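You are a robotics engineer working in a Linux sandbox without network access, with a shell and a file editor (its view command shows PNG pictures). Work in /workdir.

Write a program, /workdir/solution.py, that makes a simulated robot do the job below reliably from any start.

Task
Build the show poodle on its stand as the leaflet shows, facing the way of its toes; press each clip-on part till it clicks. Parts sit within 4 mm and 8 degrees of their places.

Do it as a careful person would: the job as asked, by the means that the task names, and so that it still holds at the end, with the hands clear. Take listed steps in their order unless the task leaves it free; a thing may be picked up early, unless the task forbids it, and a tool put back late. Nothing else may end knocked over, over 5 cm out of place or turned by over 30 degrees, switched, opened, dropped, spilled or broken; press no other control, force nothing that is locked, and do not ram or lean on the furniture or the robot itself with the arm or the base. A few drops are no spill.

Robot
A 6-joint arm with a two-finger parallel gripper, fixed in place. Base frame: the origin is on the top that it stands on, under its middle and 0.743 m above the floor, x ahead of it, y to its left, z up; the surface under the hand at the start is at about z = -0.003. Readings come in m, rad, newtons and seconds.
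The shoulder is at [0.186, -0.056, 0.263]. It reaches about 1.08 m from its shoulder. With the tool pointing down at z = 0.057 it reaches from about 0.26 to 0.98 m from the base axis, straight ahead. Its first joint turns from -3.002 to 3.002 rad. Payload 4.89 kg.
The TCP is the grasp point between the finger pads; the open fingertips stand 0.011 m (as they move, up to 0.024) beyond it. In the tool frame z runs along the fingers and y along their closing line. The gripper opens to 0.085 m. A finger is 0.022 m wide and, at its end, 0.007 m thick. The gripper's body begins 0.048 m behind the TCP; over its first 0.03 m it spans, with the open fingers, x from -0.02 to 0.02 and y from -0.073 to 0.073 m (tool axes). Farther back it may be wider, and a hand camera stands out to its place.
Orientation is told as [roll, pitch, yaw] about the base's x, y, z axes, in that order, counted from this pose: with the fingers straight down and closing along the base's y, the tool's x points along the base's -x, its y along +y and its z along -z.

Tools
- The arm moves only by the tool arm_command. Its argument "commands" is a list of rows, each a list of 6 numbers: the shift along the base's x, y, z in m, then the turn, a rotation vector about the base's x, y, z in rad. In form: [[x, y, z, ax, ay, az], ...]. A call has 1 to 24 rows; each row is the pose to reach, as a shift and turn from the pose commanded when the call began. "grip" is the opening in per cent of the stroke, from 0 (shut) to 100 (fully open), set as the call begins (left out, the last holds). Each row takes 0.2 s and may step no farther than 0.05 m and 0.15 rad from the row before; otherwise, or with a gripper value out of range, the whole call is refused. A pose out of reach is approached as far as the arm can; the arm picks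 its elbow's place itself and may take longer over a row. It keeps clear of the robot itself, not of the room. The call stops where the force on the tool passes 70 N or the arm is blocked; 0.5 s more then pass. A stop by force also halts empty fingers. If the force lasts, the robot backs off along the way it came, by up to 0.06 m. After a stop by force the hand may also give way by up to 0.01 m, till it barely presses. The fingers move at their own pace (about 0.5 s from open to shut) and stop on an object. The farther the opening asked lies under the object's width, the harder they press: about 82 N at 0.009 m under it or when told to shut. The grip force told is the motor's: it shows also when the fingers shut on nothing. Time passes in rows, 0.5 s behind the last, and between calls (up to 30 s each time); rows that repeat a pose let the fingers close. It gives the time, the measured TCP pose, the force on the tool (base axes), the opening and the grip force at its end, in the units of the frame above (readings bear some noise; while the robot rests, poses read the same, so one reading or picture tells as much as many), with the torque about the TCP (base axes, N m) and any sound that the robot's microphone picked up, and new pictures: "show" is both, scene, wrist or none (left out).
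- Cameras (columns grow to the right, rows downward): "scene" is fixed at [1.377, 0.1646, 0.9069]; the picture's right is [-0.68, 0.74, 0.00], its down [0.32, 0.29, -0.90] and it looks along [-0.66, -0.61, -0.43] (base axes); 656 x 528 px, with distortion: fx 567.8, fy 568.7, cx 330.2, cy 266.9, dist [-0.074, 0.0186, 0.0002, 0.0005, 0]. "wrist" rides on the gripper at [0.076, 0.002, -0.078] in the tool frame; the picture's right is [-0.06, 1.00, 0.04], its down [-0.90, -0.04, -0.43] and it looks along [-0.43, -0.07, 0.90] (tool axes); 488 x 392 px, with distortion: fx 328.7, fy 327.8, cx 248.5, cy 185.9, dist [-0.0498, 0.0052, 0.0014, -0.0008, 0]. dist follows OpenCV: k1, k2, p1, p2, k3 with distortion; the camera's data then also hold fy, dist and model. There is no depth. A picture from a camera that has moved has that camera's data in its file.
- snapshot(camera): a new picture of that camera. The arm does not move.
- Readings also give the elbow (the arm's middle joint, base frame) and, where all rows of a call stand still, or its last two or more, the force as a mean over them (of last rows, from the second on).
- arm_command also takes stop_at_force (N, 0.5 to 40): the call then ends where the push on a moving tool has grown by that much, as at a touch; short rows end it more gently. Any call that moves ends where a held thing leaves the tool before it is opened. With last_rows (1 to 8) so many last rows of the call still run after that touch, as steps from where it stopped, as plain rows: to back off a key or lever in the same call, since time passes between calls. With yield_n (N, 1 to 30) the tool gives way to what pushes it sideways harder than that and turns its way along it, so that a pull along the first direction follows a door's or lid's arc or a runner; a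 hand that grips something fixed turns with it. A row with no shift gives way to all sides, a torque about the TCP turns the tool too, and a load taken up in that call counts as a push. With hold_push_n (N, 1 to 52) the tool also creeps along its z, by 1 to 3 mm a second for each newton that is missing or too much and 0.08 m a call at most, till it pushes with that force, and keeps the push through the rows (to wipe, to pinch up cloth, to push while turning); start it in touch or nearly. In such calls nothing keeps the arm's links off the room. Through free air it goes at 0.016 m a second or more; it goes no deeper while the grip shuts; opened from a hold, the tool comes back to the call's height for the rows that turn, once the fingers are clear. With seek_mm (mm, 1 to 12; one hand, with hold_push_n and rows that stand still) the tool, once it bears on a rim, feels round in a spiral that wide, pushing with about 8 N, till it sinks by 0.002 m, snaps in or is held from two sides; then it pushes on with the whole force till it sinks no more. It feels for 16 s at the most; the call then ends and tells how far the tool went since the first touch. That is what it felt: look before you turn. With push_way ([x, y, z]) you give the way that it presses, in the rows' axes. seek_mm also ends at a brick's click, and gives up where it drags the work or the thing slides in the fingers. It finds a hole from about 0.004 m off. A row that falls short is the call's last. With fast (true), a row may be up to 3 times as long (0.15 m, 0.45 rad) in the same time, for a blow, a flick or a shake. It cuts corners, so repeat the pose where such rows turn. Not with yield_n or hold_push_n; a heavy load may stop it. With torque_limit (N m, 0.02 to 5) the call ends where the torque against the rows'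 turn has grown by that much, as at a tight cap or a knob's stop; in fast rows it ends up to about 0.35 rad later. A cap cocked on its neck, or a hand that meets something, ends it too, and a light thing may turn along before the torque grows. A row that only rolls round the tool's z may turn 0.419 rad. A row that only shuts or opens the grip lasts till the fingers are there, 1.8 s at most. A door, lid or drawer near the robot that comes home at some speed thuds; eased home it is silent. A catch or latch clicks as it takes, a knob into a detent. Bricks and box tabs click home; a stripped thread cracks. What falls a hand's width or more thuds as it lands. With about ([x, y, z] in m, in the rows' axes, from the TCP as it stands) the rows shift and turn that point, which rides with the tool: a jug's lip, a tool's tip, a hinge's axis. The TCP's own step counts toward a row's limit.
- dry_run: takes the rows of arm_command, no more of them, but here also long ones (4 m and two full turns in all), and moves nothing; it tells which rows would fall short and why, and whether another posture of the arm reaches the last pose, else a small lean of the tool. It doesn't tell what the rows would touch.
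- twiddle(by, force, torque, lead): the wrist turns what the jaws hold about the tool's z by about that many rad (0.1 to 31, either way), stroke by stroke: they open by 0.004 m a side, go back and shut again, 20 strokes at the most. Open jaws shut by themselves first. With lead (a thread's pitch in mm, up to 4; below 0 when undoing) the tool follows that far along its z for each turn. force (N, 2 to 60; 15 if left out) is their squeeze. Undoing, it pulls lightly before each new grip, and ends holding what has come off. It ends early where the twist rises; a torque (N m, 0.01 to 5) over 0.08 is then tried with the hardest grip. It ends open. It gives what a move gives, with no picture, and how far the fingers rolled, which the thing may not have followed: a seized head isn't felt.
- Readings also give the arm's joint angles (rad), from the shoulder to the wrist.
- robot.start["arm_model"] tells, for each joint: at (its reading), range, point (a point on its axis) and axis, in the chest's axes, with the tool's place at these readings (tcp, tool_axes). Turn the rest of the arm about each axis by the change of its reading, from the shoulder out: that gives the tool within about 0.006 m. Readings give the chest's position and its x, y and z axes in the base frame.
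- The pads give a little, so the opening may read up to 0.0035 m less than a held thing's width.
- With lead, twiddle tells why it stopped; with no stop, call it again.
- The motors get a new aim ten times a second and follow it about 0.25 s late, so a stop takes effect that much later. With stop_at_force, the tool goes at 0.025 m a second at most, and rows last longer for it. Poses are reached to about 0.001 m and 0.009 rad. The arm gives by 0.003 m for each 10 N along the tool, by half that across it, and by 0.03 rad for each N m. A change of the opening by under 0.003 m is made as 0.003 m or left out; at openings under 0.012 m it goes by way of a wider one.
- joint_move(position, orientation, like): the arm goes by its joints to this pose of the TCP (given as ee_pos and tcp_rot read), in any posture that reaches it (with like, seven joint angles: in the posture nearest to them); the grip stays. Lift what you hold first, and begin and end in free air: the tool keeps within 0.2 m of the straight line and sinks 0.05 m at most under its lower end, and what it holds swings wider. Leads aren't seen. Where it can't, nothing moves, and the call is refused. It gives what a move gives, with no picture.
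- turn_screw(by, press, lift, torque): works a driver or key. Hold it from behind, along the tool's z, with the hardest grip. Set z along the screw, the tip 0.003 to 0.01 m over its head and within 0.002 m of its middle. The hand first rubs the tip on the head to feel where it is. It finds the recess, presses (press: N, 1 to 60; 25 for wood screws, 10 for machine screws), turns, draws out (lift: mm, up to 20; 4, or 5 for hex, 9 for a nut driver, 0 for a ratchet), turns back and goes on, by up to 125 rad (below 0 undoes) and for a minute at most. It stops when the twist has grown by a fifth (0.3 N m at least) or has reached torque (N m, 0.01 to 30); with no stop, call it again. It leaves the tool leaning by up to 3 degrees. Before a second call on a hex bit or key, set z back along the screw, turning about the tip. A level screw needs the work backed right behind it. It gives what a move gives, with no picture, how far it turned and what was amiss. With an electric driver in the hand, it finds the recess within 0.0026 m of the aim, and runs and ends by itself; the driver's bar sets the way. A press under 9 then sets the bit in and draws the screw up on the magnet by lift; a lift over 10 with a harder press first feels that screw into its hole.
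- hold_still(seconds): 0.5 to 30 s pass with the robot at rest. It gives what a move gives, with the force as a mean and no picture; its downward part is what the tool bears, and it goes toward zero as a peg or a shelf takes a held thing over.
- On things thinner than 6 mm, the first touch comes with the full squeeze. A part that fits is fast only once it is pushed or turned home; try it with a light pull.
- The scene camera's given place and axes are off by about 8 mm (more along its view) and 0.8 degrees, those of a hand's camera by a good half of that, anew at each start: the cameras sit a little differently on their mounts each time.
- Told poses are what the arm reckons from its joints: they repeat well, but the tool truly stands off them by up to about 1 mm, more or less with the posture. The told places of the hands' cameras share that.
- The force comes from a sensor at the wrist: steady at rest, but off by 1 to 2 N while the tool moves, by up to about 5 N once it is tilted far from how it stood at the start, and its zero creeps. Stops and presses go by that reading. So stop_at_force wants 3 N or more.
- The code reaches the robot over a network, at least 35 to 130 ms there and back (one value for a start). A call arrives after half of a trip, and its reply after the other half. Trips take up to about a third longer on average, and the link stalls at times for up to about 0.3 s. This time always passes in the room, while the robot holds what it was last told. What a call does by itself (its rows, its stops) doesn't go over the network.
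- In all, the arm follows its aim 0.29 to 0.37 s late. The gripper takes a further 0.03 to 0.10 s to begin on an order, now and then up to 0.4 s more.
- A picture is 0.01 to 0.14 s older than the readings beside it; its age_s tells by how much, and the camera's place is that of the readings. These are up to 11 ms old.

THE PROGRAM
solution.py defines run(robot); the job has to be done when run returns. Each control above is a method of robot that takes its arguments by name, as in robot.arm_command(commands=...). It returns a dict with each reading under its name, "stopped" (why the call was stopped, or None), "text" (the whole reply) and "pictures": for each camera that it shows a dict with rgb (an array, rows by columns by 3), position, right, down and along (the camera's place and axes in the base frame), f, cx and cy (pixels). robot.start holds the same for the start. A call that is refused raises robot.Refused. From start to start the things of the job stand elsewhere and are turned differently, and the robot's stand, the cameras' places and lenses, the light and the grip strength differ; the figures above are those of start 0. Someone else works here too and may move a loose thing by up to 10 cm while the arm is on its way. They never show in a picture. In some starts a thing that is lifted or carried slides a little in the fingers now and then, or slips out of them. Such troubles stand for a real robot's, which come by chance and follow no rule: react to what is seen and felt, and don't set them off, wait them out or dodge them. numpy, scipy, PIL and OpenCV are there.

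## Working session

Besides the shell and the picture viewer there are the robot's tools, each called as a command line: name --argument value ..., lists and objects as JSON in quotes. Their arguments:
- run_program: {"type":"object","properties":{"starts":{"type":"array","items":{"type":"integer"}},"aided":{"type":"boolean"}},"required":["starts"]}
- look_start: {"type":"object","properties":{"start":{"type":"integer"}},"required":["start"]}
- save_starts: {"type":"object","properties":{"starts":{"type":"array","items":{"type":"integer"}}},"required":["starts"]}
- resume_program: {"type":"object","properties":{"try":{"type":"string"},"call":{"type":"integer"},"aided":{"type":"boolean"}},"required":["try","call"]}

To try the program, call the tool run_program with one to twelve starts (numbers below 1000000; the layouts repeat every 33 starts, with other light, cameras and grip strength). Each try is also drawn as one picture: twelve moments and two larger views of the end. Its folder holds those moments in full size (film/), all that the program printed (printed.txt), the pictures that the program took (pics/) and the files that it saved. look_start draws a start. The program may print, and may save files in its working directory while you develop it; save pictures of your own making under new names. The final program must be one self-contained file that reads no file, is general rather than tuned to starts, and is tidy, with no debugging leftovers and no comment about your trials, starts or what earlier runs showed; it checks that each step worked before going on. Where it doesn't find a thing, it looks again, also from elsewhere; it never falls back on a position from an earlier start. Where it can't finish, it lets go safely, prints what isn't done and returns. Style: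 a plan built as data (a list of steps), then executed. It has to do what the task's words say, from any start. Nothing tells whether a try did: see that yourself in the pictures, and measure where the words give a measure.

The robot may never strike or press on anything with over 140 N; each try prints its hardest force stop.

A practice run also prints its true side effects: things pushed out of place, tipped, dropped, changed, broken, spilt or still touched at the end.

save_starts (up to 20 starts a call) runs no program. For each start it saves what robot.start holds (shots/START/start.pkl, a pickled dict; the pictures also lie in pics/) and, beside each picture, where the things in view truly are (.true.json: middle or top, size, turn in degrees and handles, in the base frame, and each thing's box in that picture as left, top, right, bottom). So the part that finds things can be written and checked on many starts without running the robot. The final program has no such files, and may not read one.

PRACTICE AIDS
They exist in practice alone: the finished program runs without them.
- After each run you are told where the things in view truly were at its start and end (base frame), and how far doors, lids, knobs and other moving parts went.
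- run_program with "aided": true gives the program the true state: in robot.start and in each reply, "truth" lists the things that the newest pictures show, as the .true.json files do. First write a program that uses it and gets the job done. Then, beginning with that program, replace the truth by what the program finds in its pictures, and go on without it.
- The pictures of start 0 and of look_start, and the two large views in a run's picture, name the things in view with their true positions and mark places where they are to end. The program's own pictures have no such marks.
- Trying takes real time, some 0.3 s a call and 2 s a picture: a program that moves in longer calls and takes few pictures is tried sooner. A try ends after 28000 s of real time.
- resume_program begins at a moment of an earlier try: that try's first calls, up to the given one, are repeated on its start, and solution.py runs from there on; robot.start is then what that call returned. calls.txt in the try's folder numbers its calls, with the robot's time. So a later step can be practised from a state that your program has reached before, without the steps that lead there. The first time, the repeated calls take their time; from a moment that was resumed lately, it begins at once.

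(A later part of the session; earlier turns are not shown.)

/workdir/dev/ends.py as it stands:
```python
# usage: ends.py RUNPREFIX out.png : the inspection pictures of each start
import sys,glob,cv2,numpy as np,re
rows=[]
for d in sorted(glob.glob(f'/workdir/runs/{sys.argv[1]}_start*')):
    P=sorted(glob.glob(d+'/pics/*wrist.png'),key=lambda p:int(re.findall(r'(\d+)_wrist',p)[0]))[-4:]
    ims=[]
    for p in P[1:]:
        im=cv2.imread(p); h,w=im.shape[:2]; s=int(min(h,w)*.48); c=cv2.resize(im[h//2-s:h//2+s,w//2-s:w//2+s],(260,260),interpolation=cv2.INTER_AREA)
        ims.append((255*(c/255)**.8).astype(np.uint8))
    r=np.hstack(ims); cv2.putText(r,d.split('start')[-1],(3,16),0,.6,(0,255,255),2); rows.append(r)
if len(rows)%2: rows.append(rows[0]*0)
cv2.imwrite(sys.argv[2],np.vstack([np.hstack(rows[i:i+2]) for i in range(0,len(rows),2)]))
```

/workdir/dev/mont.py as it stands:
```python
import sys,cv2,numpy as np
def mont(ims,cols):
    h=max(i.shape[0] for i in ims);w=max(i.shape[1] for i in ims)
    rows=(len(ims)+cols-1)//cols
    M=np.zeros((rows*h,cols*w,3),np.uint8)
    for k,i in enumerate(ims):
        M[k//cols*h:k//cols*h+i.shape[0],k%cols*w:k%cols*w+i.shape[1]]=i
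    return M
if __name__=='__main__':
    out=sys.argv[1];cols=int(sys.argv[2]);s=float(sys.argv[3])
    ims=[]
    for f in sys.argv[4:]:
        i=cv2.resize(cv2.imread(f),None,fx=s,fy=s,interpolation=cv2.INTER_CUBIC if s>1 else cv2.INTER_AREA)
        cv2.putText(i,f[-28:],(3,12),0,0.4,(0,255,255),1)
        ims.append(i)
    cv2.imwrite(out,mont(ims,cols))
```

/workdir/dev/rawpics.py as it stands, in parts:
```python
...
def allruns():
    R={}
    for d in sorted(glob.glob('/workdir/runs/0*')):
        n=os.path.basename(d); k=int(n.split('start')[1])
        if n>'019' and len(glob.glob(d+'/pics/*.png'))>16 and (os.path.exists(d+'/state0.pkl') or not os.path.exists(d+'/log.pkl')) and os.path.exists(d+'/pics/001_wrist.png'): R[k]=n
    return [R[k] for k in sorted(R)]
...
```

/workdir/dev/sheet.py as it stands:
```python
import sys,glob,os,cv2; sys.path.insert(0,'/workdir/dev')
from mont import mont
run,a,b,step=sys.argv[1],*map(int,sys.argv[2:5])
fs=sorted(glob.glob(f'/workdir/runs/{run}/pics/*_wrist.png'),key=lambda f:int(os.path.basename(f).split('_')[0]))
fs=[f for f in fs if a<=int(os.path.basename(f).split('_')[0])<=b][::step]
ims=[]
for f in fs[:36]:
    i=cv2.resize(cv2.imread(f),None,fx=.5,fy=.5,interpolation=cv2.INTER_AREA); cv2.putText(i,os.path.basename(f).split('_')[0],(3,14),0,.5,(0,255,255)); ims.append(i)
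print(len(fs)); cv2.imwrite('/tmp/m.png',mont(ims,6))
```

run_program --starts '[3075,3076,3077,3078,3079,3080,3081,3082,3083,3084,3085,3086]'

```text
start 3075: the program ran to its end; ended at 1930 s after 1172 calls; force stops 0; side effects: none; picture: runs/068_start3075/film.png
truly, at the start (base frame, m): poodle stand middle [0.521, -0.393, 0.031], turned -78.0 degrees; ankle cuff middle [0.623, -0.743, 0.013], turned -34.0 degrees; ankle cuff middle [0.584, -0.66, 0.013], turned -152.0 degrees; ankle cuff middle [0.421, -0.081, 0.013], turned 12.0 degrees; ankle cuff middle [0.672, -0.779, 0.006], turned 14.0 degrees; poodle body middle [0.664, -0.624, 0.055], turned 83.0 degrees; poodle neck middle [0.583, -0.093, 0.02], turned 34.0 degrees; mane ring middle [0.562, -0.003, 0.01], turned -145.0 degrees; model collar middle [0.614, -0.031, 0.005], turned 36.0 degrees; foreleg middle [0.475, -0.603, 0.009], turned 14.0 degrees; foreleg middle [0.432, -0.684, 0.002], turned -53.0 degrees; hind leg middle [0.526, -0.679, 0.013], turned -61.0 degrees; hind leg middle [0.515, -0.579, 0.017], turned 27.0 degrees; poodle head middle [0.501, -0.119, 0.024], turned -4.0 degrees; poodle ear middle [0.318, -0.126, 0.003], turned 18.0 degrees; poodle ear middle [0.434, -0.187, 0.011], turned -11.0 degrees
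truly, at the end (base frame, m): poodle stand middle [0.521, -0.393, 0.031], turned -78.0 degrees; ankle cuff middle [0.549, -0.441, 0.036], turned -71.0 degrees; ankle cuff middle [0.493, -0.345, 0.036], turned -113.0 degrees; ankle cuff middle [0.527, -0.338, 0.036], turned 9.0 degrees; ankle cuff middle [0.515, -0.449, 0.036], turned -75.0 degrees; poodle body middle [0.521, -0.394, 0.165], turned -78.0 degrees; mane ring middle [0.533, -0.448, 0.175], turned -148.0 degrees; model collar middle [0.532, -0.448, 0.191], turned -1.0 degrees; foreleg middle [0.549, -0.441, 0.086], turned 103.0 degrees; foreleg middle [0.516, -0.449, 0.086], turned -113.0 degrees; hind leg middle [0.493, -0.345, 0.086], turned 29.0 degrees; hind leg middle [0.527, -0.338, 0.086], turned 32.0 degrees; poodle head middle [0.536, -0.462, 0.23], turned -77.0 degrees; poodle ear middle [0.567, -0.44, 0.227], turned 134.0 degrees; poodle ear middle [0.499, -0.455, 0.227], turned -87.0 degrees; topknot middle [0.533, -0.447, 0.257], turned 122.0 degrees
The poodle is built, and every clip-on part has clicked.

start 3076: the program ran to its end; ended at 1912 s after 1116 calls; force stops 0; side effects: none; picture: runs/068_start3076/film.png
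truly, at the start (base frame, m): poodle stand middle [0.5, -0.442, 0.036], turned -154.0 degrees; ankle cuff middle [0.512, -0.843, 0.017], turned 150.0 degrees; ankle cuff middle [0.62, -0.844, 0.018], turned 179.0 degrees; ankle cuff middle [0.527, -0.719, 0.017], turned -21.0 degrees; ankle cuff middle [0.526, -0.654, 0.017], turned 38.0 degrees; poodle body middle [0.634, -0.7, 0.062], turned -68.0 degrees; poodle neck middle [0.637, -0.13, 0.016], turned 179.0 degrees; mane ring middle [0.557, -0.128, 0.014], turned -60.0 degrees; model collar middle [0.602, -0.238, 0.008], turned -132.0 degrees; foreleg middle [0.463, -0.699, 0.013], turned 42.0 degrees; foreleg middle [0.441, -0.74, 0.013], turned 35.0 degrees; hind leg middle [0.311, -0.792, 0.009], turned 15.0 degrees; hind leg middle [0.292, -0.885, 0.009], turned 165.0 degrees; poodle head middle [0.502, -0.29, 0.029], turned -147.0 degrees; poodle ear middle [0.23, -0.193, 0.006], turned -125.0 degrees; poodle ear middle [0.378, -0.285, 0.022], turned 170.0 degrees
truly, at the end (base frame, m): poodle stand middle [0.5, -0.441, 0.036], turned -154.0 degrees; ankle cuff middle [0.457, -0.483, 0.042], turned -85.0 degrees; ankle cuff middle [0.44, -0.45, 0.042], turned 143.0 degrees; ankle cuff middle [0.542, -0.399, 0.042], turned -32.0 degrees; ankle cuff middle [0.559, -0.433, 0.042], turned 47.0 degrees; poodle body middle [0.498, -0.443, 0.18], turned -154.0 degrees; poodle neck middle [0.445, -0.469, 0.201], turned -166.0 degrees; mane ring middle [0.446, -0.469, 0.191], turned -86.0 degrees; model collar middle [0.445, -0.469, 0.208], turned -153.0 degrees; foreleg middle [0.457, -0.483, 0.095], turned 38.0 degrees; foreleg middle [0.441, -0.45, 0.095], turned 4.0 degrees; hind leg middle [0.559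, -0.433, 0.095], turned 103.0 degrees; hind leg middle [0.543, -0.4, 0.095], turned 59.0 degrees; poodle head middle [0.431, -0.476, 0.249], turned -153.0 degrees; poodle ear middle [0.429, -0.435, 0.246], turned 6.0 degrees; poodle ear middle [0.463, -0.502, 0.246], turned -118.0 degrees
The poodle is built, and every clip-on part has clicked.

start 3077: the program ran to its end; ended at 2346 s after 1106 calls; force stops 0; side effects: none; picture: runs/068_start3077/film.png
truly, at the start (base frame, m): poodle stand middle [0.362, -0.494, 0.028], turned 155.0 degrees; ankle cuff middle [0.275, -0.876, 0.011], turned -147.0 degrees; ankle cuff middle [0.303, -0.825, 0.011], turned 8.0 degrees; ankle cuff middle [0.327, -0.755, 0.011], turned -127.0 degrees; ankle cuff middle [0.369, -0.724, 0.011], turned 41.0 degrees; poodle body middle [0.425, -0.862, 0.049], turned 160.0 degrees; poodle neck middle [0.572, -0.376, 0.01], turned 163.0 degrees; mane ring middle [0.543, -0.22, 0.009], turned -69.0 degrees; model collar middle [0.502, -0.369, 0.003], turned -93.0 degrees; foreleg middle [0.243, -0.748, 0.008], turned -155.0 degrees; foreleg middle [0.21, -0.846, 0.008], turned -105.0 degrees; hind leg middle [0.22, -0.645, 0.004], turned -157.0 degrees; hind leg middle [0.154, -0.807, 0.008], turned 158.0 degrees; poodle head middle [0.445, -0.313, 0.022], turned 71.0 degrees; poodle ear middle [0.267, -0.281, 0.002], turned 150.0 degrees; poodle ear middle [0.323, -0.324, 0.009], turned -25.0 degrees
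truly, at the end (base frame, m): poodle stand middle [0.362, -0.493, 0.028], turned 155.0 degrees; ankle cuff middle [0.323, -0.456, 0.034], turned -89.0 degrees; ankle cuff middle [0.309, -0.486, 0.034], turned 102.0 degrees; ankle cuff middle [0.416, -0.499, 0.034], turned -163.0 degrees; ankle cuff middle [0.401, -0.53, 0.034], turned 43.0 degrees; poodle body middle [0.361, -0.492, 0.158], turned 155.0 degrees; mane ring middle [0.313, -0.47, 0.168], turned -118.0 degrees; model collar middle [0.314, -0.471, 0.183], turned -137.0 degrees; foreleg middle [0.309, -0.486, 0.082], turned -53.0 degrees; foreleg middle [0.323, -0.456, 0.082], turned 80.0 degrees; hind leg middle [0.401, -0.529, 0.082], turned 29.0 degrees; hind leg middle [0.416, -0.499, 0.082], turned -59.0 degrees; poodle head middle [0.299, -0.464, 0.222], turned 157.0 degrees; poodle ear middle [0.3, -0.501, 0.219], turned 25.0 degrees; poodle ear middle [0.247, -0.479, 0.002], turned 144.0 degrees; topknot middle [0.433, -0.235, 0.011], turned 88.0 degrees
Not done: ear: there is no way to take it; still to be fitted: ear, topknot, tail, pompom

start 3078: the program ran to its end; ended at 1748 s after 1041 calls; force stops 0; side effects: none; picture: runs/068_start3078/film.png
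truly, at the start (base frame, m): poodle stand middle [0.557, -0.297, 0.037], turned 106.0 degrees; ankle cuff middle [0.648, -0.622, 0.019], turned 166.0 degrees; ankle cuff middle [0.504, 0.004, 0.019], turned -169.0 degrees; ankle cuff middle [0.703, -0.447, 0.019], turned 8.0 degrees; ankle cuff middle [0.595, -0.458, 0.019], turned 120.0 degrees; poodle body middle [0.758, -0.628, 0.059], turned 130.0 degrees; poodle neck middle [0.54, -0.117, 0.026], turned -77.0 degrees; mane ring middle [0.404, 0.064, 0.016], turned 131.0 degrees; model collar middle [0.694, -0.063, 0.002], turned -108.0 degrees; foreleg middle [0.493, -0.664, 0.006], turned -32.0 degrees; foreleg middle [0.534, -0.494, 0.016], turned -32.0 degrees; hind leg middle [0.584, -0.638, 0.018], turned 20.0 degrees; hind leg middle [0.511, -0.549, 0.014], turned 169.0 degrees; poodle head middle [0.596, -0.019, 0.03], turned -24.0 degrees; poodle ear middle [0.642, -0.089, 0.024], turned 49.0 degrees; poodle ear middle [0.48, -0.064, 0.016], turned -55.0 degrees
truly, at the end (base frame, m): poodle stand middle [0.557, -0.296, 0.037], turned 106.0 degrees; ankle cuff middle [0.558, -0.237, 0.043], turned 133.0 degrees; ankle cuff middle [0.555, -0.354, 0.043], turned -106.0 degrees; ankle cuff middle [0.523, -0.248, 0.043], turned 64.0 degrees; ankle cuff middle [0.589, -0.344, 0.043], turned 82.0 degrees; poodle body middle [0.556, -0.294, 0.178], turned 107.0 degrees; poodle neck middle [0.54, -0.239, 0.199], turned -86.0 degrees; mane ring middle [0.539, -0.239, 0.188], turned 65.0 degrees; model collar middle [0.54, -0.239, 0.205], turned -112.0 degrees; foreleg middle [0.523, -0.248, 0.095], turned 4.0 degrees; foreleg middle [0.558, -0.237, 0.095], turned 4.0 degrees; hind leg middle [0.59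, -0.344, 0.095], turned -1.0 degrees; hind leg middle [0.555, -0.354, 0.095], turned 84.0 degrees; poodle head middle [0.535, -0.224, 0.246], turned 106.0 degrees; poodle ear middle [0.505, -0.249, 0.243], turned 33.0 degrees; poodle ear middle [0.575, -0.23, 0.242], turned 153.0 degrees
The poodle is built, and every clip-on part has clicked.

start 3079: the program ran to its end; ended at 1844 s after 1075 calls; force stops 0; side effects: none; picture: runs/068_start3079/film.png
truly, at the start (base frame, m): poodle stand middle [0.442, -0.434, 0.033], turned 179.0 degrees; ankle cuff middle [0.474, -0.892, 0.014], turned -118.0 degrees; ankle cuff middle [0.452, -0.788, 0.014], turned -168.0 degrees; ankle cuff middle [0.436, -0.69, 0.014], turned -39.0 degrees; poodle body middle [0.566, -0.815, 0.059], turned -78.0 degrees; poodle neck middle [0.629, -0.275, 0.013], turned -157.0 degrees; mane ring middle [0.527, -0.139, 0.011], turned 51.0 degrees; model collar middle [0.63, -0.197, -0.003], turned -29.0 degrees; foreleg middle [0.242, -0.762, 0.002], turned -100.0 degrees; foreleg middle [0.377, -0.716, 0.012], turned -24.0 degrees; hind leg middle [0.326, -0.881, 0.006], turned -133.0 degrees; hind leg middle [0.391, -0.868, 0.014], turned -99.0 degrees; poodle head middle [0.462, -0.212, 0.026], turned 64.0 degrees; poodle ear middle [0.388, -0.299, 0.012], turned 5.0 degrees; poodle ear middle [0.42, -0.151, 0.011], turned 67.0 degrees; topknot middle [0.619, -0.12, 0.009], turned 126.0 degrees
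truly, at the end (base frame, m): poodle stand middle [0.442, -0.434, 0.033], turned 179.0 degrees; ankle cuff middle [0.385, -0.451, 0.039], turned -2.0 degrees; ankle cuff middle [0.499, -0.416, 0.039], turned 146.0 degrees; ankle cuff middle [0.499, -0.453, 0.039], turned -54.0 degrees; ankle cuff middle [0.385, -0.415, 0.039], turned 49.0 degrees; poodle body middle [0.44, -0.433, 0.178], turned 179.0 degrees; mane ring middle [0.382, -0.433, 0.189], turned -9.0 degrees; model collar middle [0.381, -0.432, 0.206], turned -50.0 degrees; foreleg middle [0.384, -0.452, 0.093], turned 31.0 degrees; foreleg middle [0.385, -0.415, 0.093], turned 80.0 degrees; hind leg middle [0.499, -0.416, 0.093], turned 22.0 degrees; hind leg middle [0.498, -0.454, 0.093], turned -133.0 degrees; poodle head middle [0.365, -0.432, 0.248], turned 179.0 degrees; poodle ear middle [0.383, -0.395, 0.244], turned -72.0 degrees; poodle ear middle [0.381, -0.47, 0.245], turned 33.0 degrees; topknot middle [0.381, -0.432, 0.278], turned 71.0 degrees
The poodle is built, and every clip-on part has clicked.

start 3080: the program ran to its end; ended at 1928 s after 1169 calls; force stops 0; side effects: none; picture: runs/068_start3080/film.png
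truly, at the start (base frame, m): poodle stand middle [0.341, -0.499, 0.035], turned 85.0 degrees; ankle cuff middle [0.38, -0.757, 0.017], turned -149.0 degrees; ankle cuff middle [0.301, -0.204, 0.017], turned -122.0 degrees; ankle cuff middle [0.272, -0.909, 0.011], turned -176.0 degrees; ankle cuff middle [0.347, -0.721, 0.017], turned -79.0 degrees; poodle body middle [0.393, -0.874, 0.057], turned -96.0 degrees; poodle neck middle [0.35, -0.195, 0.024], turned 86.0 degrees; mane ring middle [0.462, -0.145, 0.014], turned -66.0 degrees; model collar middle [0.545, -0.27, 0.001], turned -102.0 degrees; foreleg middle [0.233, -0.684, 0.013], turned 143.0 degrees; foreleg middle [0.149, -0.808, 0.005], turned 9.0 degrees; hind leg middle [0.187, -0.705, 0.009], turned 34.0 degrees; hind leg middle [0.259, -0.616, 0.009], turned 93.0 degrees; poodle head middle [0.376, -0.263, 0.029], turned -12.0 degrees; poodle ear middle [0.298, -0.377, 0.007], turned -102.0 degrees; poodle ear middle [0.285, -0.271, 0.022], turned -152.0 degrees
truly, at the end (base frame, m): poodle stand middle [0.338, -0.492, 0.035], turned 85.0 degrees; ankle cuff middle [0.324, -0.436, 0.041], turned -125.0 degrees; ankle cuff middle [0.315, -0.545, 0.041], turned -172.0 degrees; ankle cuff middle [0.36, -0.44, 0.041], turned 98.0 degrees; ankle cuff middle [0.35, -0.549, 0.041], turned -62.0 degrees; poodle body middle [0.337, -0.49, 0.174], turned 85.0 degrees; poodle neck middle [0.343, -0.434, 0.195], turned 117.0 degrees; mane ring middle [0.342, -0.433, 0.185], turned -61.0 degrees; model collar middle [0.342, -0.433, 0.201], turned -151.0 degrees; foreleg middle [0.36, -0.44, 0.092], turned 85.0 degrees; foreleg middle [0.325, -0.436, 0.092], turned -4.0 degrees; hind leg middle [0.35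, -0.548, 0.092], turned 32.0 degrees; hind leg middle [0.315, -0.545, 0.092], turned -83.0 degrees; poodle head middle [0.344, -0.418, 0.242], turned 85.0 degrees; poodle ear middle [0.378, -0.437, 0.238], turned -94.0 degrees; poodle ear middle [0.307, -0.431, 0.238], turned 155.0 degrees
The poodle is built, and every clip-on part has clicked.

start 3081: the program ran to its end; ended at 1882 s after 1114 calls; force stops 0; side effects: none; picture: runs/068_start3081/film.png
truly, at the start (base frame, m): poodle stand middle [0.315, -0.573, 0.031], turned 107.0 degrees; ankle cuff middle [0.35, -0.747, 0.013], turned 145.0 degrees; ankle cuff middle [0.321, -0.862, 0.013], turned 90.0 degrees; ankle cuff middle [0.315, -0.79, 0.013], turned 93.0 degrees; ankle cuff middle [0.305, -0.734, 0.013], turned 144.0 degrees; poodle body middle [0.463, -0.803, 0.052], turned -130.0 degrees; poodle neck middle [0.406, -0.212, 0.02], turned 153.0 degrees; mane ring middle [0.499, -0.218, 0.011], turned -5.0 degrees; model collar middle [0.487, -0.306, 0.005], turned -149.0 degrees; foreleg middle [0.218, -0.759, 0.011], turned -29.0 degrees; foreleg middle [0.239, -0.844, 0.01], turned 12.0 degrees; hind leg middle [0.169, -0.82, 0.006], turned 54.0 degrees; hind leg middle [0.199, -0.935, 0.01], turned -168.0 degrees; poodle head middle [0.382, -0.319, 0.024], turned -70.0 degrees; poodle ear middle [0.213, -0.288, 0.004], turned -177.0 degrees; poodle ear middle [0.29, -0.234, 0.011], turned 40.0 degrees
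truly, at the end (base frame, m): poodle stand middle [0.315, -0.573, 0.031], turned 107.0 degrees; ankle cuff middle [0.346, -0.619, 0.036], turned 125.0 degrees; ankle cuff middle [0.317, -0.518, 0.036], turned 176.0 degrees; ankle cuff middle [0.284, -0.528, 0.036], turned -10.0 degrees; ankle cuff middle [0.313, -0.628, 0.036], turned -169.0 degrees; poodle body middle [0.315, -0.572, 0.164], turned 107.0 degrees; mane ring middle [0.299, -0.52, 0.174], turned -128.0 degrees; model collar middle [0.298, -0.52, 0.19], turned -152.0 degrees; foreleg middle [0.283, -0.528, 0.085], turned -12.0 degrees; foreleg middle [0.316, -0.518, 0.085], turned 70.0 degrees; hind leg middle [0.313, -0.628, 0.085], turned 20.0 degrees; hind leg middle [0.346, -0.619, 0.085], turned 82.0 degrees; poodle head middle [0.294, -0.505, 0.228], turned 107.0 degrees; poodle ear middle [0.266, -0.53, 0.224], turned -164.0 degrees; poodle ear middle [0.332, -0.51, 0.225], turned -113.0 degrees; topknot middle [0.299, -0.52, 0.255], turned -17.0 degrees
The poodle is built, and every clip-on part has clicked.

start 3082: the program ran to its end; ended at 2302 s after 1377 calls; force stops 0; side effects: none; picture: runs/068_start3082/film.png
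truly, at the start (base frame, m): poodle stand middle [0.576, -0.21, 0.028], turned 116.0 degrees; ankle cuff middle [0.918, -0.483, 0.004], turned -97.0 degrees; ankle cuff middle [0.801, -0.406, 0.011], turned 20.0 degrees; ankle cuff middle [0.763, -0.36, 0.011], turned -108.0 degrees; ankle cuff middle [0.39, 0.06, 0.011], turned 21.0 degrees; poodle body middle [0.854, -0.341, 0.052], turned -59.0 degrees; poodle neck middle [0.569, 0.224, 0.01], turned 59.0 degrees; mane ring middle [0.47, 0.183, 0.008], turned -32.0 degrees; model collar middle [0.464, 0.107, 0.003], turned -100.0 degrees; foreleg middle [0.687, -0.439, 0.007], turned 144.0 degrees; foreleg middle [0.767, -0.531, 0.009], turned 45.0 degrees; hind leg middle [0.661, -0.515, 0.003], turned -5.0 degrees; hind leg middle [0.653, -0.557, 0.003], turned -148.0 degrees; poodle head middle [0.536, 0.037, 0.022], turned -132.0 degrees; poodle ear middle [0.524, -0.091, 0.001], turned -18.0 degrees; poodle ear middle [0.409, -0.012, 0.016], turned -66.0 degrees
truly, at the end (base frame, m): poodle stand middle [0.575, -0.209, 0.028], turned 116.0 degrees; ankle cuff middle [0.567, -0.155, 0.034], turned 138.0 degrees; ankle cuff middle [0.537, -0.17, 0.034], turned 62.0 degrees; ankle cuff middle [0.614, -0.247, 0.034], turned -94.0 degrees; ankle cuff middle [0.583, -0.263, 0.034], turned -88.0 degrees; poodle body middle [0.575, -0.208, 0.16], turned 117.0 degrees; mane ring middle [0.551, -0.161, 0.17], turned 47.0 degrees; model collar middle [0.551, -0.161, 0.185], turned -103.0 degrees; foreleg middle [0.537, -0.17, 0.082], turned 120.0 degrees; foreleg middle [0.567, -0.155, 0.082], turned 33.0 degrees; hind leg middle [0.613, -0.248, 0.082], turned 73.0 degrees; hind leg middle [0.583, -0.263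, 0.082], turned 63.0 degrees; poodle head middle [0.544, -0.146, 0.223], turned 114.0 degrees; poodle ear middle [0.581, -0.146, 0.22], turned 118.0 degrees; poodle ear middle [0.519, -0.174, 0.22], turned 133.0 degrees; topknot middle [0.55, -0.16, 0.25], turned 111.0 degrees
The poodle is built, and every clip-on part has clicked.

start 3083: the program ran to its end; ended at 1994 s after 1093 calls; force stops 0; side effects: none; picture: runs/068_start3083/film.png
truly, at the start (base frame, m): poodle stand middle [0.462, -0.512, 0.035], turned -2.0 degrees; ankle cuff middle [0.545, -0.834, 0.016], turned -33.0 degrees; ankle cuff middle [0.472, -0.848, 0.016], turned -179.0 degrees; ankle cuff middle [0.406, -0.849, 0.016], turned -180.0 degrees; ankle cuff middle [0.326, -0.845, 0.016], turned -42.0 degrees; poodle body middle [0.481, -0.7, 0.064], turned 11.0 degrees; poodle neck middle [0.411, -0.256, 0.023], turned 4.0 degrees; mane ring middle [0.619, -0.248, 0.013], turned -59.0 degrees; model collar middle [0.618, -0.315, 0.007], turned -167.0 degrees; foreleg middle [0.292, -0.807, 0.032], turned 131.0 degrees; foreleg middle [0.284, -0.908, 0.003], turned -12.0 degrees; hind leg middle [0.246, -0.909, 0.007], turned 146.0 degrees; hind leg middle [0.27, -0.842, 0.007], turned 136.0 degrees; poodle head middle [0.501, -0.307, 0.028], turned 128.0 degrees; poodle ear middle [0.328, -0.211, 0.005], turned 54.0 degrees; poodle ear middle [0.424, -0.297, 0.021], turned -157.0 degrees
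truly, at the end (base frame, m): poodle stand middle [0.461, -0.51, 0.035], turned -2.0 degrees; ankle cuff middle [0.518, -0.531, 0.041], turned 85.0 degrees; ankle cuff middle [0.52, -0.493, 0.041], turned 169.0 degrees; ankle cuff middle [0.402, -0.528, 0.041], turned -156.0 degrees; ankle cuff middle [0.403, -0.489, 0.041], turned 38.0 degrees; poodle body middle [0.463, -0.51, 0.183], turned -2.0 degrees; poodle neck middle [0.523, -0.512, 0.204], turned 46.0 degrees; mane ring middle [0.524, -0.513, 0.194], turned -102.0 degrees; model collar middle [0.523, -0.513, 0.211], turned 170.0 degrees; foreleg middle [0.52, -0.493, 0.095], turned 123.0 degrees; foreleg middle [0.519, -0.531, 0.095], turned 63.0 degrees; hind leg middle [0.402, -0.528, 0.095], turned 88.0 degrees; hind leg middle [0.404, -0.489, 0.095], turned -67.0 degrees; poodle head middle [0.539, -0.513, 0.254], turned -3.0 degrees; poodle ear middle [0.52, -0.55, 0.25], turned 67.0 degrees; poodle ear middle [0.524, -0.474, 0.25], turned 112.0 degrees
The poodle is built, and every clip-on part has clicked.

start 3084: the program ran to its end; ended at 1853 s after 1073 calls; force stops 0; side effects: none; picture: runs/068_start3084/film.png
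truly, at the start (base frame, m): poodle stand middle [0.412, -0.494, 0.036], turned 108.0 degrees; ankle cuff middle [0.455, -0.844, 0.019], turned -130.0 degrees; ankle cuff middle [0.431, -0.775, 0.019], turned 1.0 degrees; ankle cuff middle [0.428, -0.694, 0.019], turned 26.0 degrees; ankle cuff middle [0.46, -0.638, 0.019], turned 125.0 degrees; poodle body middle [0.545, -0.834, 0.057], turned 121.0 degrees; poodle neck middle [0.364, -0.278, 0.026], turned -123.0 degrees; mane ring middle [0.571, -0.177, 0.016], turned 11.0 degrees; model collar middle [0.547, -0.265, 0.011], turned -114.0 degrees; foreleg middle [0.345, -0.765, 0.041], turned 81.0 degrees; foreleg middle [0.246, -0.802, 0.008], turned -106.0 degrees; hind leg middle [0.245, -0.764, 0.011], turned 35.0 degrees; hind leg middle [0.337, -0.85, 0.019], turned -56.0 degrees; poodle head middle [0.446, -0.314, 0.03], turned 44.0 degrees; poodle ear middle [0.322, -0.174, 0.01], turned 80.0 degrees; poodle ear middle [0.444, -0.195, 0.017], turned 35.0 degrees
truly, at the end (base frame, m): poodle stand middle [0.412, -0.493, 0.036], turned 107.0 degrees; ankle cuff middle [0.413, -0.44, 0.042], turned 112.0 degrees; ankle cuff middle [0.381, -0.45, 0.042], turned 29.0 degrees; ankle cuff middle [0.444, -0.537, 0.042], turned 96.0 degrees; ankle cuff middle [0.412, -0.547, 0.042], turned -169.0 degrees; poodle body middle [0.413, -0.492, 0.167], turned 108.0 degrees; poodle neck middle [0.396, -0.442, 0.186], turned -95.0 degrees; mane ring middle [0.395, -0.441, 0.176], turned -44.0 degrees; model collar middle [0.396, -0.442, 0.192], turned -142.0 degrees; foreleg middle [0.381, -0.449, 0.09], turned 131.0 degrees; foreleg middle [0.413, -0.439, 0.09], turned -106.0 degrees; hind leg middle [0.412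, -0.547, 0.09], turned 144.0 degrees; hind leg middle [0.444, -0.537, 0.09], turned 162.0 degrees; poodle head middle [0.392, -0.427, 0.229], turned 109.0 degrees; poodle ear middle [0.428, -0.431, 0.227], turned -144.0 degrees; poodle ear middle [0.365, -0.452, 0.226], turned 78.0 degrees
The poodle is built, and every clip-on part has clicked.

start 3085: the program ran to its end; ended at 2205 s after 1263 calls; force stops 0; side effects: none; picture: runs/068_start3085/film.png
truly, at the start (base frame, m): poodle stand middle [0.637, -0.018, 0.033], turned -144.0 degrees; ankle cuff middle [0.896, -0.25, 0.015], turned 72.0 degrees; ankle cuff middle [0.966, -0.294, 0.007], turned -135.0 degrees; ankle cuff middle [0.791, -0.174, 0.015], turned 47.0 degrees; ankle cuff middle [0.717, -0.158, 0.015], turned -173.0 degrees; poodle body middle [0.867, -0.087, 0.055], turned -104.0 degrees; poodle neck middle [0.395, 0.189, 0.022], turned 54.0 degrees; mane ring middle [0.408, 0.29, 0.012], turned 68.0 degrees; model collar middle [0.481, 0.285, 0.007], turned 75.0 degrees; foreleg middle [0.757, -0.375, 0.003], turned 99.0 degrees; foreleg middle [0.679, -0.223, 0.011], turned 132.0 degrees; hind leg middle [0.843, -0.311, 0.015], turned -60.0 degrees; hind leg middle [0.72, -0.273, 0.016], turned -79.0 degrees; poodle head middle [0.474, 0.205, 0.027], turned -77.0 degrees; poodle ear middle [0.468, 0.004, 0.005], turned 99.0 degrees; poodle ear middle [0.491, 0.079, 0.012], turned 90.0 degrees
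truly, at the end (base frame, m): poodle stand middle [0.634, -0.017, 0.033], turned -144.0 degrees; ankle cuff middle [0.6, -0.063, 0.039], turned 93.0 degrees; ankle cuff middle [0.579, -0.034, 0.039], turned -9.0 degrees; ankle cuff middle [0.668, 0.03, 0.039], turned -3.0 degrees; ankle cuff middle [0.69, 0.001, 0.039], turned -95.0 degrees; poodle body middle [0.633, -0.017, 0.173], turned -144.0 degrees; mane ring middle [0.589, -0.05, 0.183], turned -74.0 degrees; model collar middle [0.589, -0.051, 0.2], turned 22.0 degrees; foreleg middle [0.579, -0.034, 0.091], turned 131.0 degrees; foreleg middle [0.601, -0.063, 0.091], turned 119.0 degrees; hind leg middle [0.668, 0.03, 0.091], turned -27.0 degrees; hind leg middle [0.689, 0.001, 0.091], turned -55.0 degrees; poodle head middle [0.574, -0.06, 0.24], turned -144.0 degrees; poodle ear middle [0.608, -0.08, 0.237], turned 119.0 degrees; poodle ear middle [0.566, -0.022, 0.237], turned -161.0 degrees; topknot middle [0.587, -0.051, 0.269], turned 102.0 degrees
The poodle is built, and every clip-on part has clicked.

start 3086: the program ran to its end; ended at 1745 s after 1059 calls; force stops 0; side effects: none; picture: runs/068_start3086/film.png
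truly, at the start (base frame, m): poodle stand middle [0.347, -0.54, 0.034], turned 23.0 degrees; ankle cuff middle [0.255, -0.885, 0.017], turned 27.0 degrees; ankle cuff middle [0.223, -0.826, 0.017], turned 94.0 degrees; ankle cuff middle [0.302, -0.773, 0.017], turned -5.0 degrees; ankle cuff middle [0.317, -0.73, 0.017], turned -115.0 degrees; poodle body middle [0.374, -0.918, 0.055], turned -86.0 degrees; poodle neck middle [0.315, -0.24, 0.023], turned 25.0 degrees; mane ring middle [0.586, -0.245, 0.006], turned -64.0 degrees; model collar middle [0.349, -0.157, 0.008], turned 0.0 degrees; foreleg middle [0.185, -0.852, 0.039], turned -50.0 degrees; foreleg middle [0.114, -0.747, 0.005], turned -44.0 degrees; hind leg middle [0.174, -0.889, 0.039], turned 118.0 degrees; hind leg middle [0.098, -0.853, 0.009], turned 151.0 degrees; poodle head middle [0.401, -0.255, 0.028], turned -117.0 degrees; poodle ear middle [0.274, -0.384, 0.007], turned 179.0 degrees; poodle ear middle [0.333, -0.194, 0.021], turned 172.0 degrees
truly, at the end (base frame, m): poodle stand middle [0.347, -0.54, 0.034], turned 24.0 degrees; ankle cuff middle [0.402, -0.535, 0.04], turned 116.0 degrees; ankle cuff middle [0.389, -0.504, 0.04], turned 156.0 degrees; ankle cuff middle [0.305, -0.578, 0.04], turned 7.0 degrees; ankle cuff middle [0.292, -0.546, 0.04], turned -126.0 degrees; poodle body middle [0.348, -0.539, 0.169], turned 23.0 degrees; poodle neck middle [0.399, -0.518, 0.188], turned -2.0 degrees; mane ring middle [0.399, -0.517, 0.179], turned -151.0 degrees; model collar middle [0.398, -0.517, 0.194], turned -49.0 degrees; foreleg middle [0.388, -0.503, 0.089], turned -81.0 degrees; foreleg middle [0.402, -0.535, 0.089], turned 39.0 degrees; hind leg middle [0.291,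 -0.546, 0.089], turned 55.0 degrees; hind leg middle [0.305, -0.577, 0.089], turned 66.0 degrees; poodle head middle [0.412, -0.511, 0.233], turned 24.0 degrees; poodle ear middle [0.412, -0.549, 0.23], turned 125.0 degrees; poodle ear middle [0.384, -0.486, 0.23], turned 113.0 degrees
The poodle is built, and every clip-on part has clicked.
```

```bash
cd /workdir; python3 dev/ends.py 068 /tmp/ends.png; ls runs/068_start3077/pics | grep wrist.png | sed 's/_wrist.png//' | sort -n | tail -75 | tr '\n' ' '
```

```text
829 833 849 852 855 858 861 865 870 876 880 884 900 903 906 909 913 919 924 932 936 940 947 950 953 975 979 982 986 990 998 1003 1011 1015 1019 1024 1033 1036 1040 1043 1047 1050 1054 1058 1062 1065 1069 1072 1077 1080 1084 1087 1091 1095 1099 1102 1106 1109 1113 1117 1121 1124 1128 1131 1135 1139 1143 1146 1150 1153 1157 1161 1165 1168 1172 
```

View /tmp/ends.png

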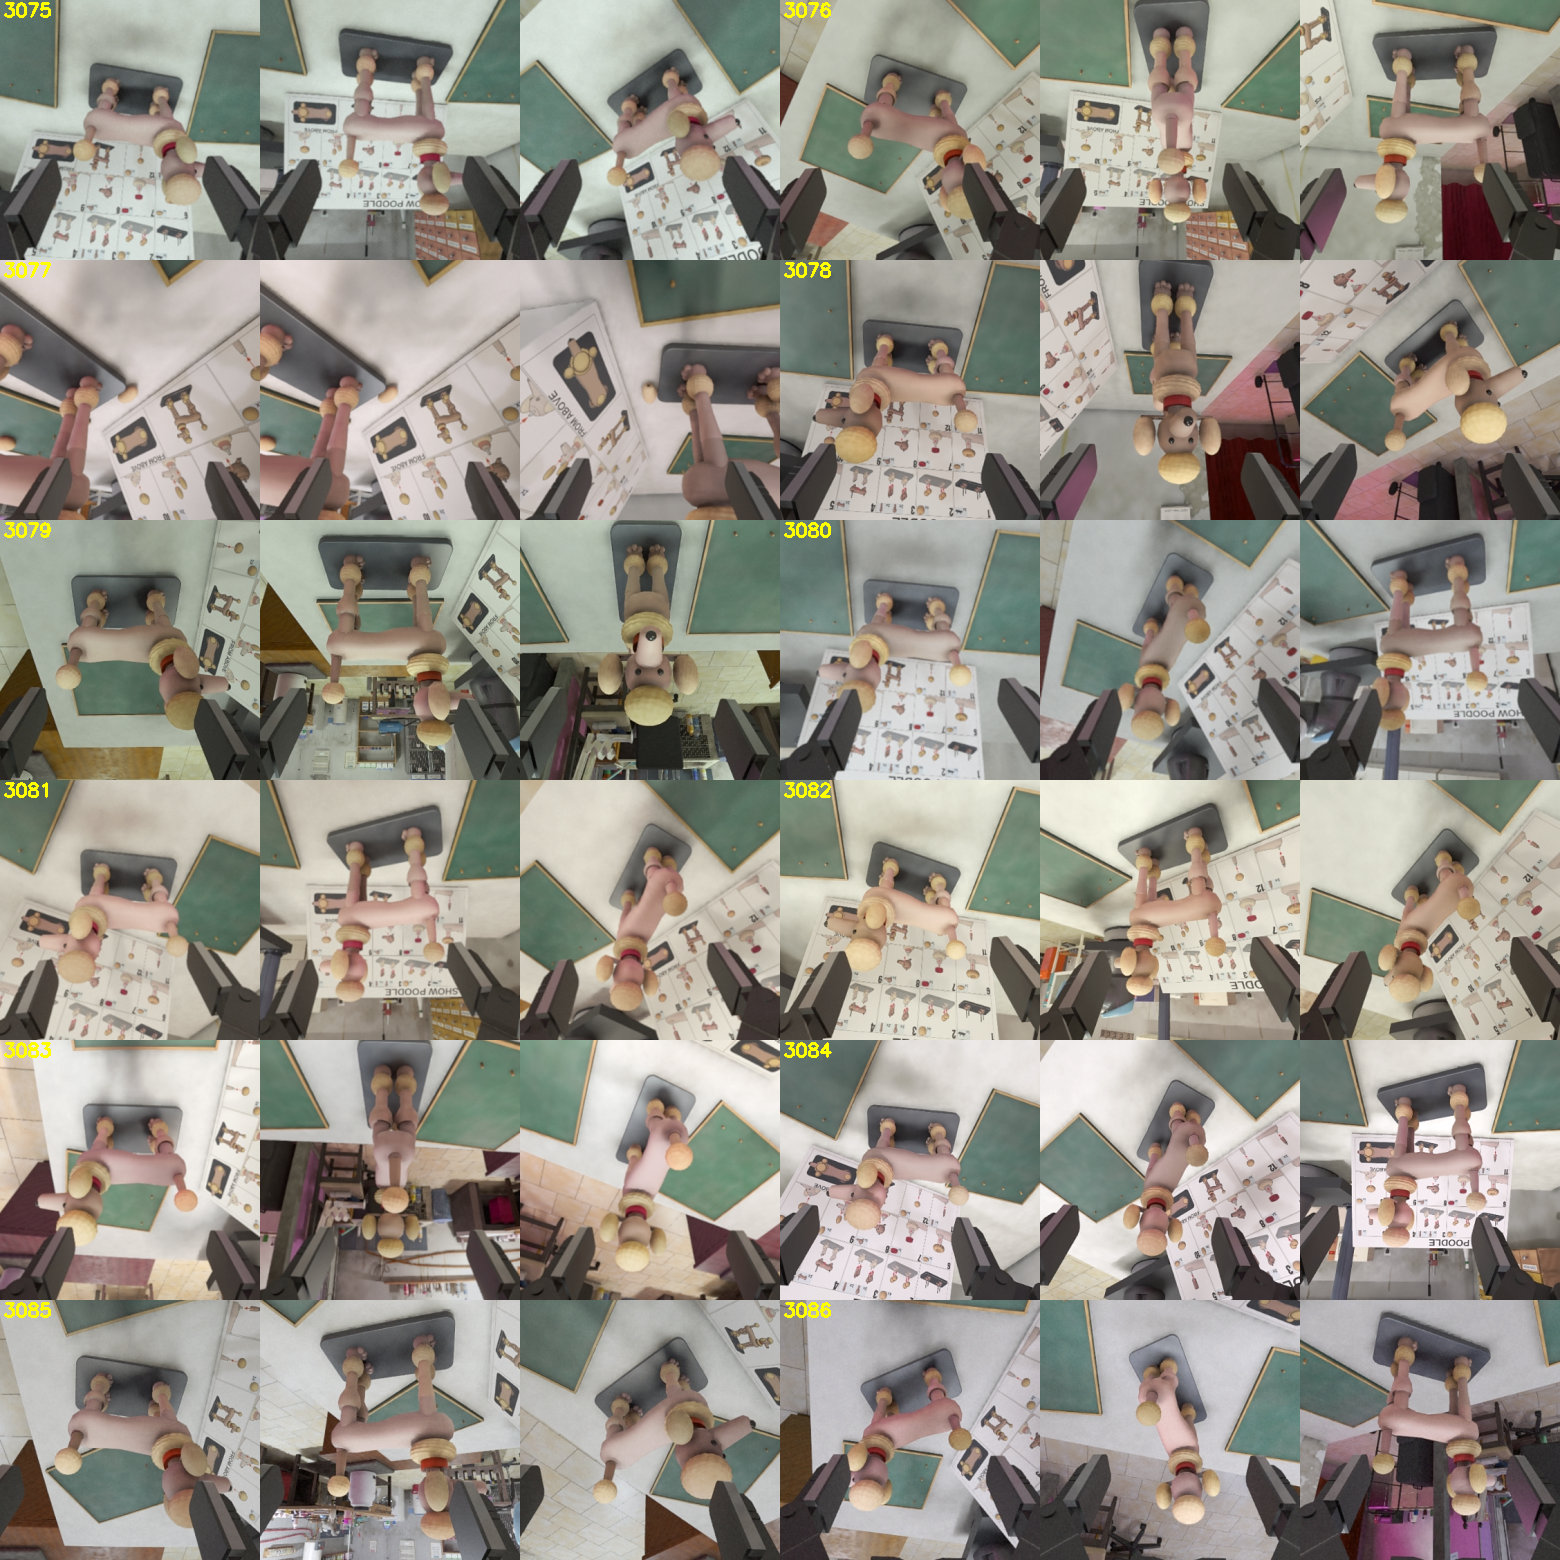

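```bash
cd /workdir; python3 dev/sheet.py 068_start3077 975 1047 1; python3 - <<'E'
import json
for n in (1003,1011,1015,1019,1024,1033):
    print(n,json.load(open(f'runs/068_start3077/pics/{n}_wrist.json'))['position'])
E
sed -n 925,975p runs/068_start3077/calls.txt | tr '\n' ';'
```

```text
16
1003 [0.434, -0.3187, 0.1665]
1011 [0.3404, -0.2804, 0.1673]
1015 [0.513, -0.2998, 0.1235]
1019 [0.4704, -0.2833, 0.1501]
1024 [0.4703, -0.283, 0.1474]
1033 [0.2875, -0.273, 0.2888]
925 1487.3 s arm_command;926 1490.3 s arm_command;927 1490.4 s snapshot;928 1498.0 s dry_run;929 1499.7 s arm_command;930 1503.5 s arm_command;931 1503.6 s snapshot;932 1505.9 s arm_command;933 1507.0 s arm_command;934 1508.1 s arm_command;935 1509.1 s arm_command;936 1510.8 s arm_command;937 1512.3 s arm_command;938 1513.5 s arm_command;939 1513.6 s snapshot;940 1521.2 s dry_run;941 1526.1 s arm_command;942 1528.2 s arm_command;943 1528.2 s snapshot;944 1530.3 s arm_command;945 1532.5 s arm_command;946 1534.0 s arm_command;947 1535.9 s arm_command;948 1536.3 s dry_run;949 1540.2 s arm_command;950 1542.1 s arm_command;951 1542.1 s snapshot;952 1542.3 s dry_run;953 1547.2 s arm_command;954 1548.7 s arm_command;955 1548.8 s snapshot;956 1566.4 s dry_run;957 1568.1 s arm_command;958 1570.2 s arm_command;959 1570.2 s snapshot;960 1573.2 s arm_command;961 1574.8 s arm_command;962 1576.3 s arm_command;963 1577.6 s arm_command;964 1577.7 s snapshot;965 1578.0 s dry_run;966 1583.0 s arm_command;967 1585.9 s arm_command;968 1587.3 s arm_command;969 1589.4 s arm_command;970 1589.8 s dry_run;971 1593.7 s arm_command;972 1595.3 s arm_command;973 1595.4 s snapshot;974 1595.6 s dry_run;975 1600.2 s arm_command;
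```

View /tmp/m.png

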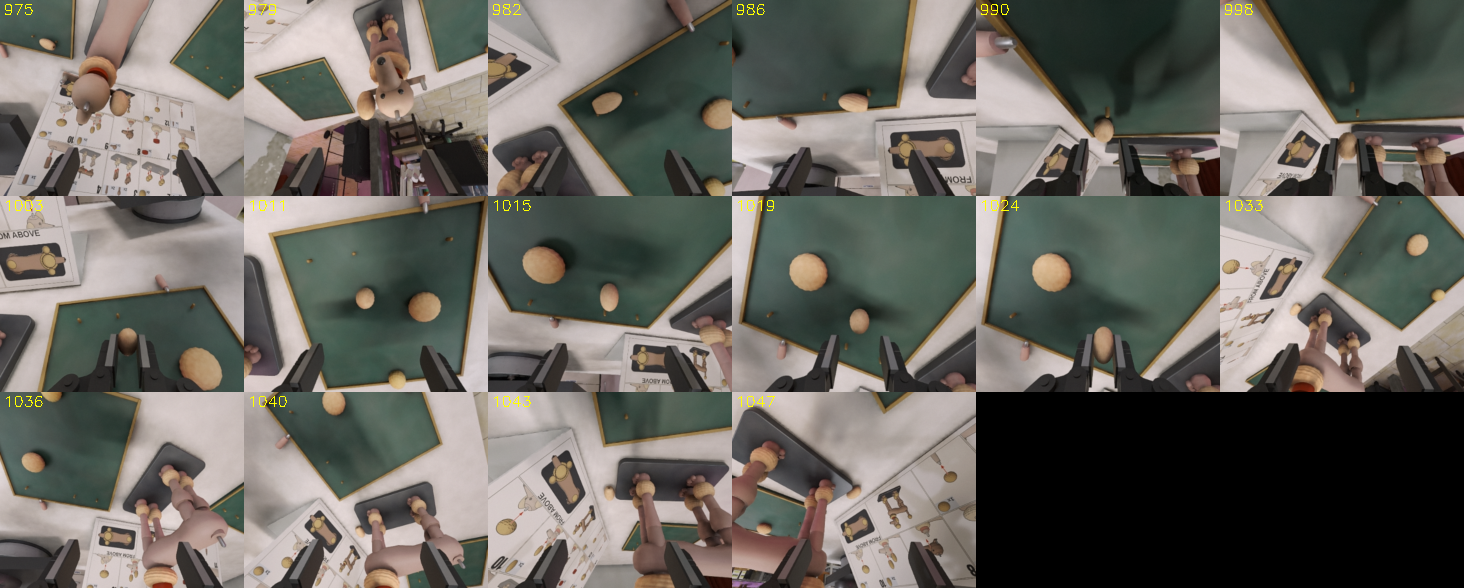

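```bash
cd /workdir; cmp solution.py runs/068_start3086/solution.py && echo same; python3 - <<'E'
import glob,re,os,cv2,sys
sys.path.insert(0,'dev')
from mont import mont
ims=[]
for d in sorted(glob.glob('runs/067_*')+glob.glob('runs/057_*')+glob.glob('runs/068_*')):
    s=''.join(l.split()[-1][0] for l in open(d+'/calls.txt') if l.strip())
    hits=[m.start() for m in re.finditer(r'da{3,5}(?=d)',s)]
    tr=open(d+'/trace.txt').read() if os.path.exists(d+'/trace.txt') else None
    print(d[5:],hits,'' if tr is None else ('true slips',tr.count('slipped out'),'shoves',tr.count(' shove')))
    if '068' in d:
        P=sorted(glob.glob(d+'/pics/*.png'),key=lambda f:int(os.path.basename(f).split('_')[0]))
        P=[p for p in P if not os.path.basename(p).startswith('000')]
        for h in hits:
            k=s[:h].count('s')
            for p in P[k-1:k+2]:
                i=cv2.resize(cv2.imread(p),None,fx=.55,fy=.55,interpolation=cv2.INTER_AREA); cv2.putText(i,d[-4:]+' '+os.path.basename(p)[:4],(3,14),0,.5,(0,255,255)); ims.append(i)
cv2.imwrite('/tmp/m.png',mont(ims,6))
E
```

```text
same
057_start3036 [] ('true slips', 0, 'shoves', 0)
057_start3037 [427, 790] ('true slips', 2, 'shoves', 0)
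057_start3038 [831] ('true slips', 0, 'shoves', 2)
057_start3039 [] ('true slips', 0, 'shoves', 0)
057_start3040 [413] ('true slips', 2, 'shoves', 0)
057_start3041 [706] ('true slips', 1, 'shoves', 0)
057_start3042 [] ('true slips', 0, 'shoves', 0)
057_start3043 [772, 1135] ('true slips', 2, 'shoves', 0)
057_start3044 [] ('true slips', 0, 'shoves', 0)
057_start3045 [] ('true slips', 0, 'shoves', 0)
057_start3046 [] ('true slips', 0, 'shoves', 0)
057_start3047 [271] ('true slips', 1, 'shoves', 0)
067_start3066 [] ('true slips', 0, 'shoves', 0)
067_start3071 [] ('true slips', 0, 'shoves', 0)
067_start5003 [335] ('true slips', 1, 'shoves', 2)
067_start5013 [] ('true slips', 0, 'shoves', 0)
068_start3075 [] 
068_start3076 [] 
068_start3077 [237, 458, 964] 
068_start3078 [] 
068_start3079 [] 
068_start3080 [] 
068_start3081 [] 
068_start3082 [248] 
068_start3083 [] 
068_start3084 [] 
068_start3085 [857, 1085] 
068_start3086 [] 
```

View /tmp/m.png

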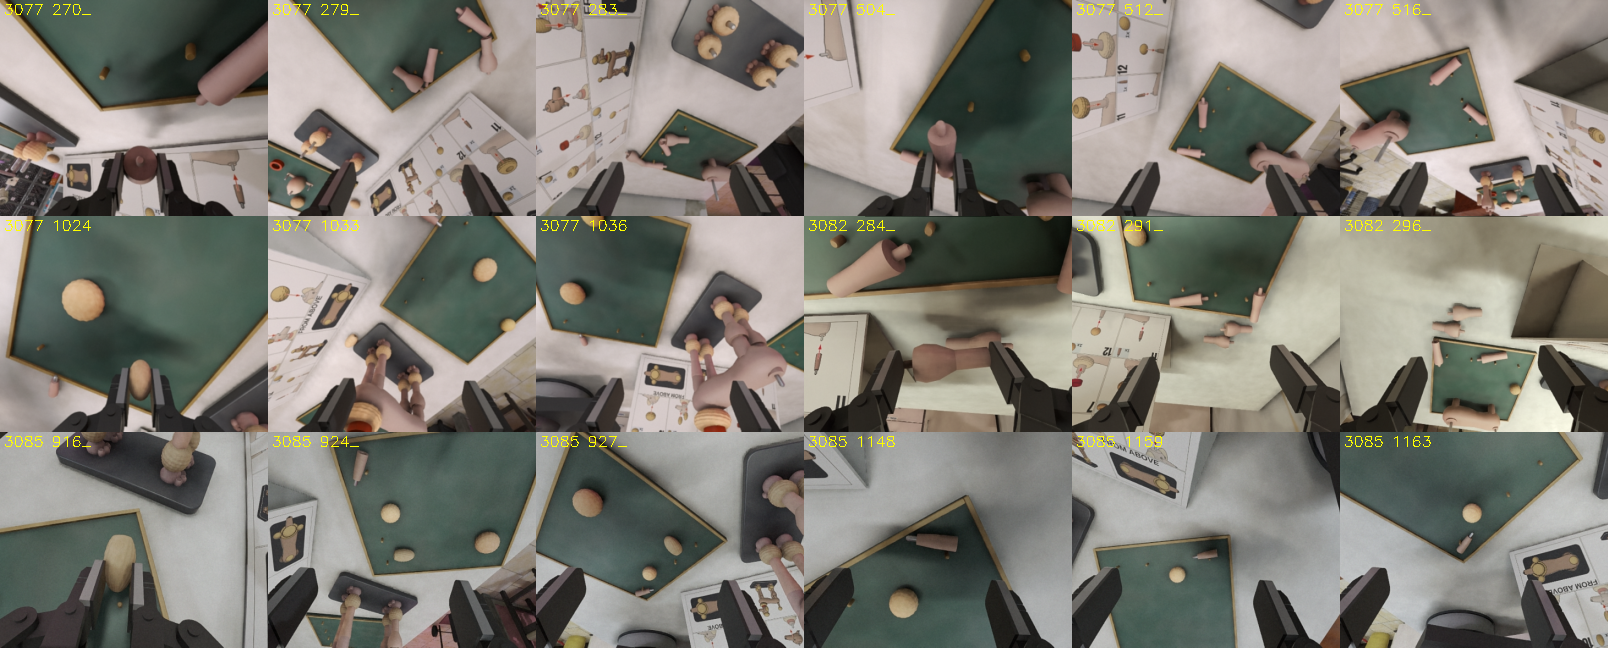

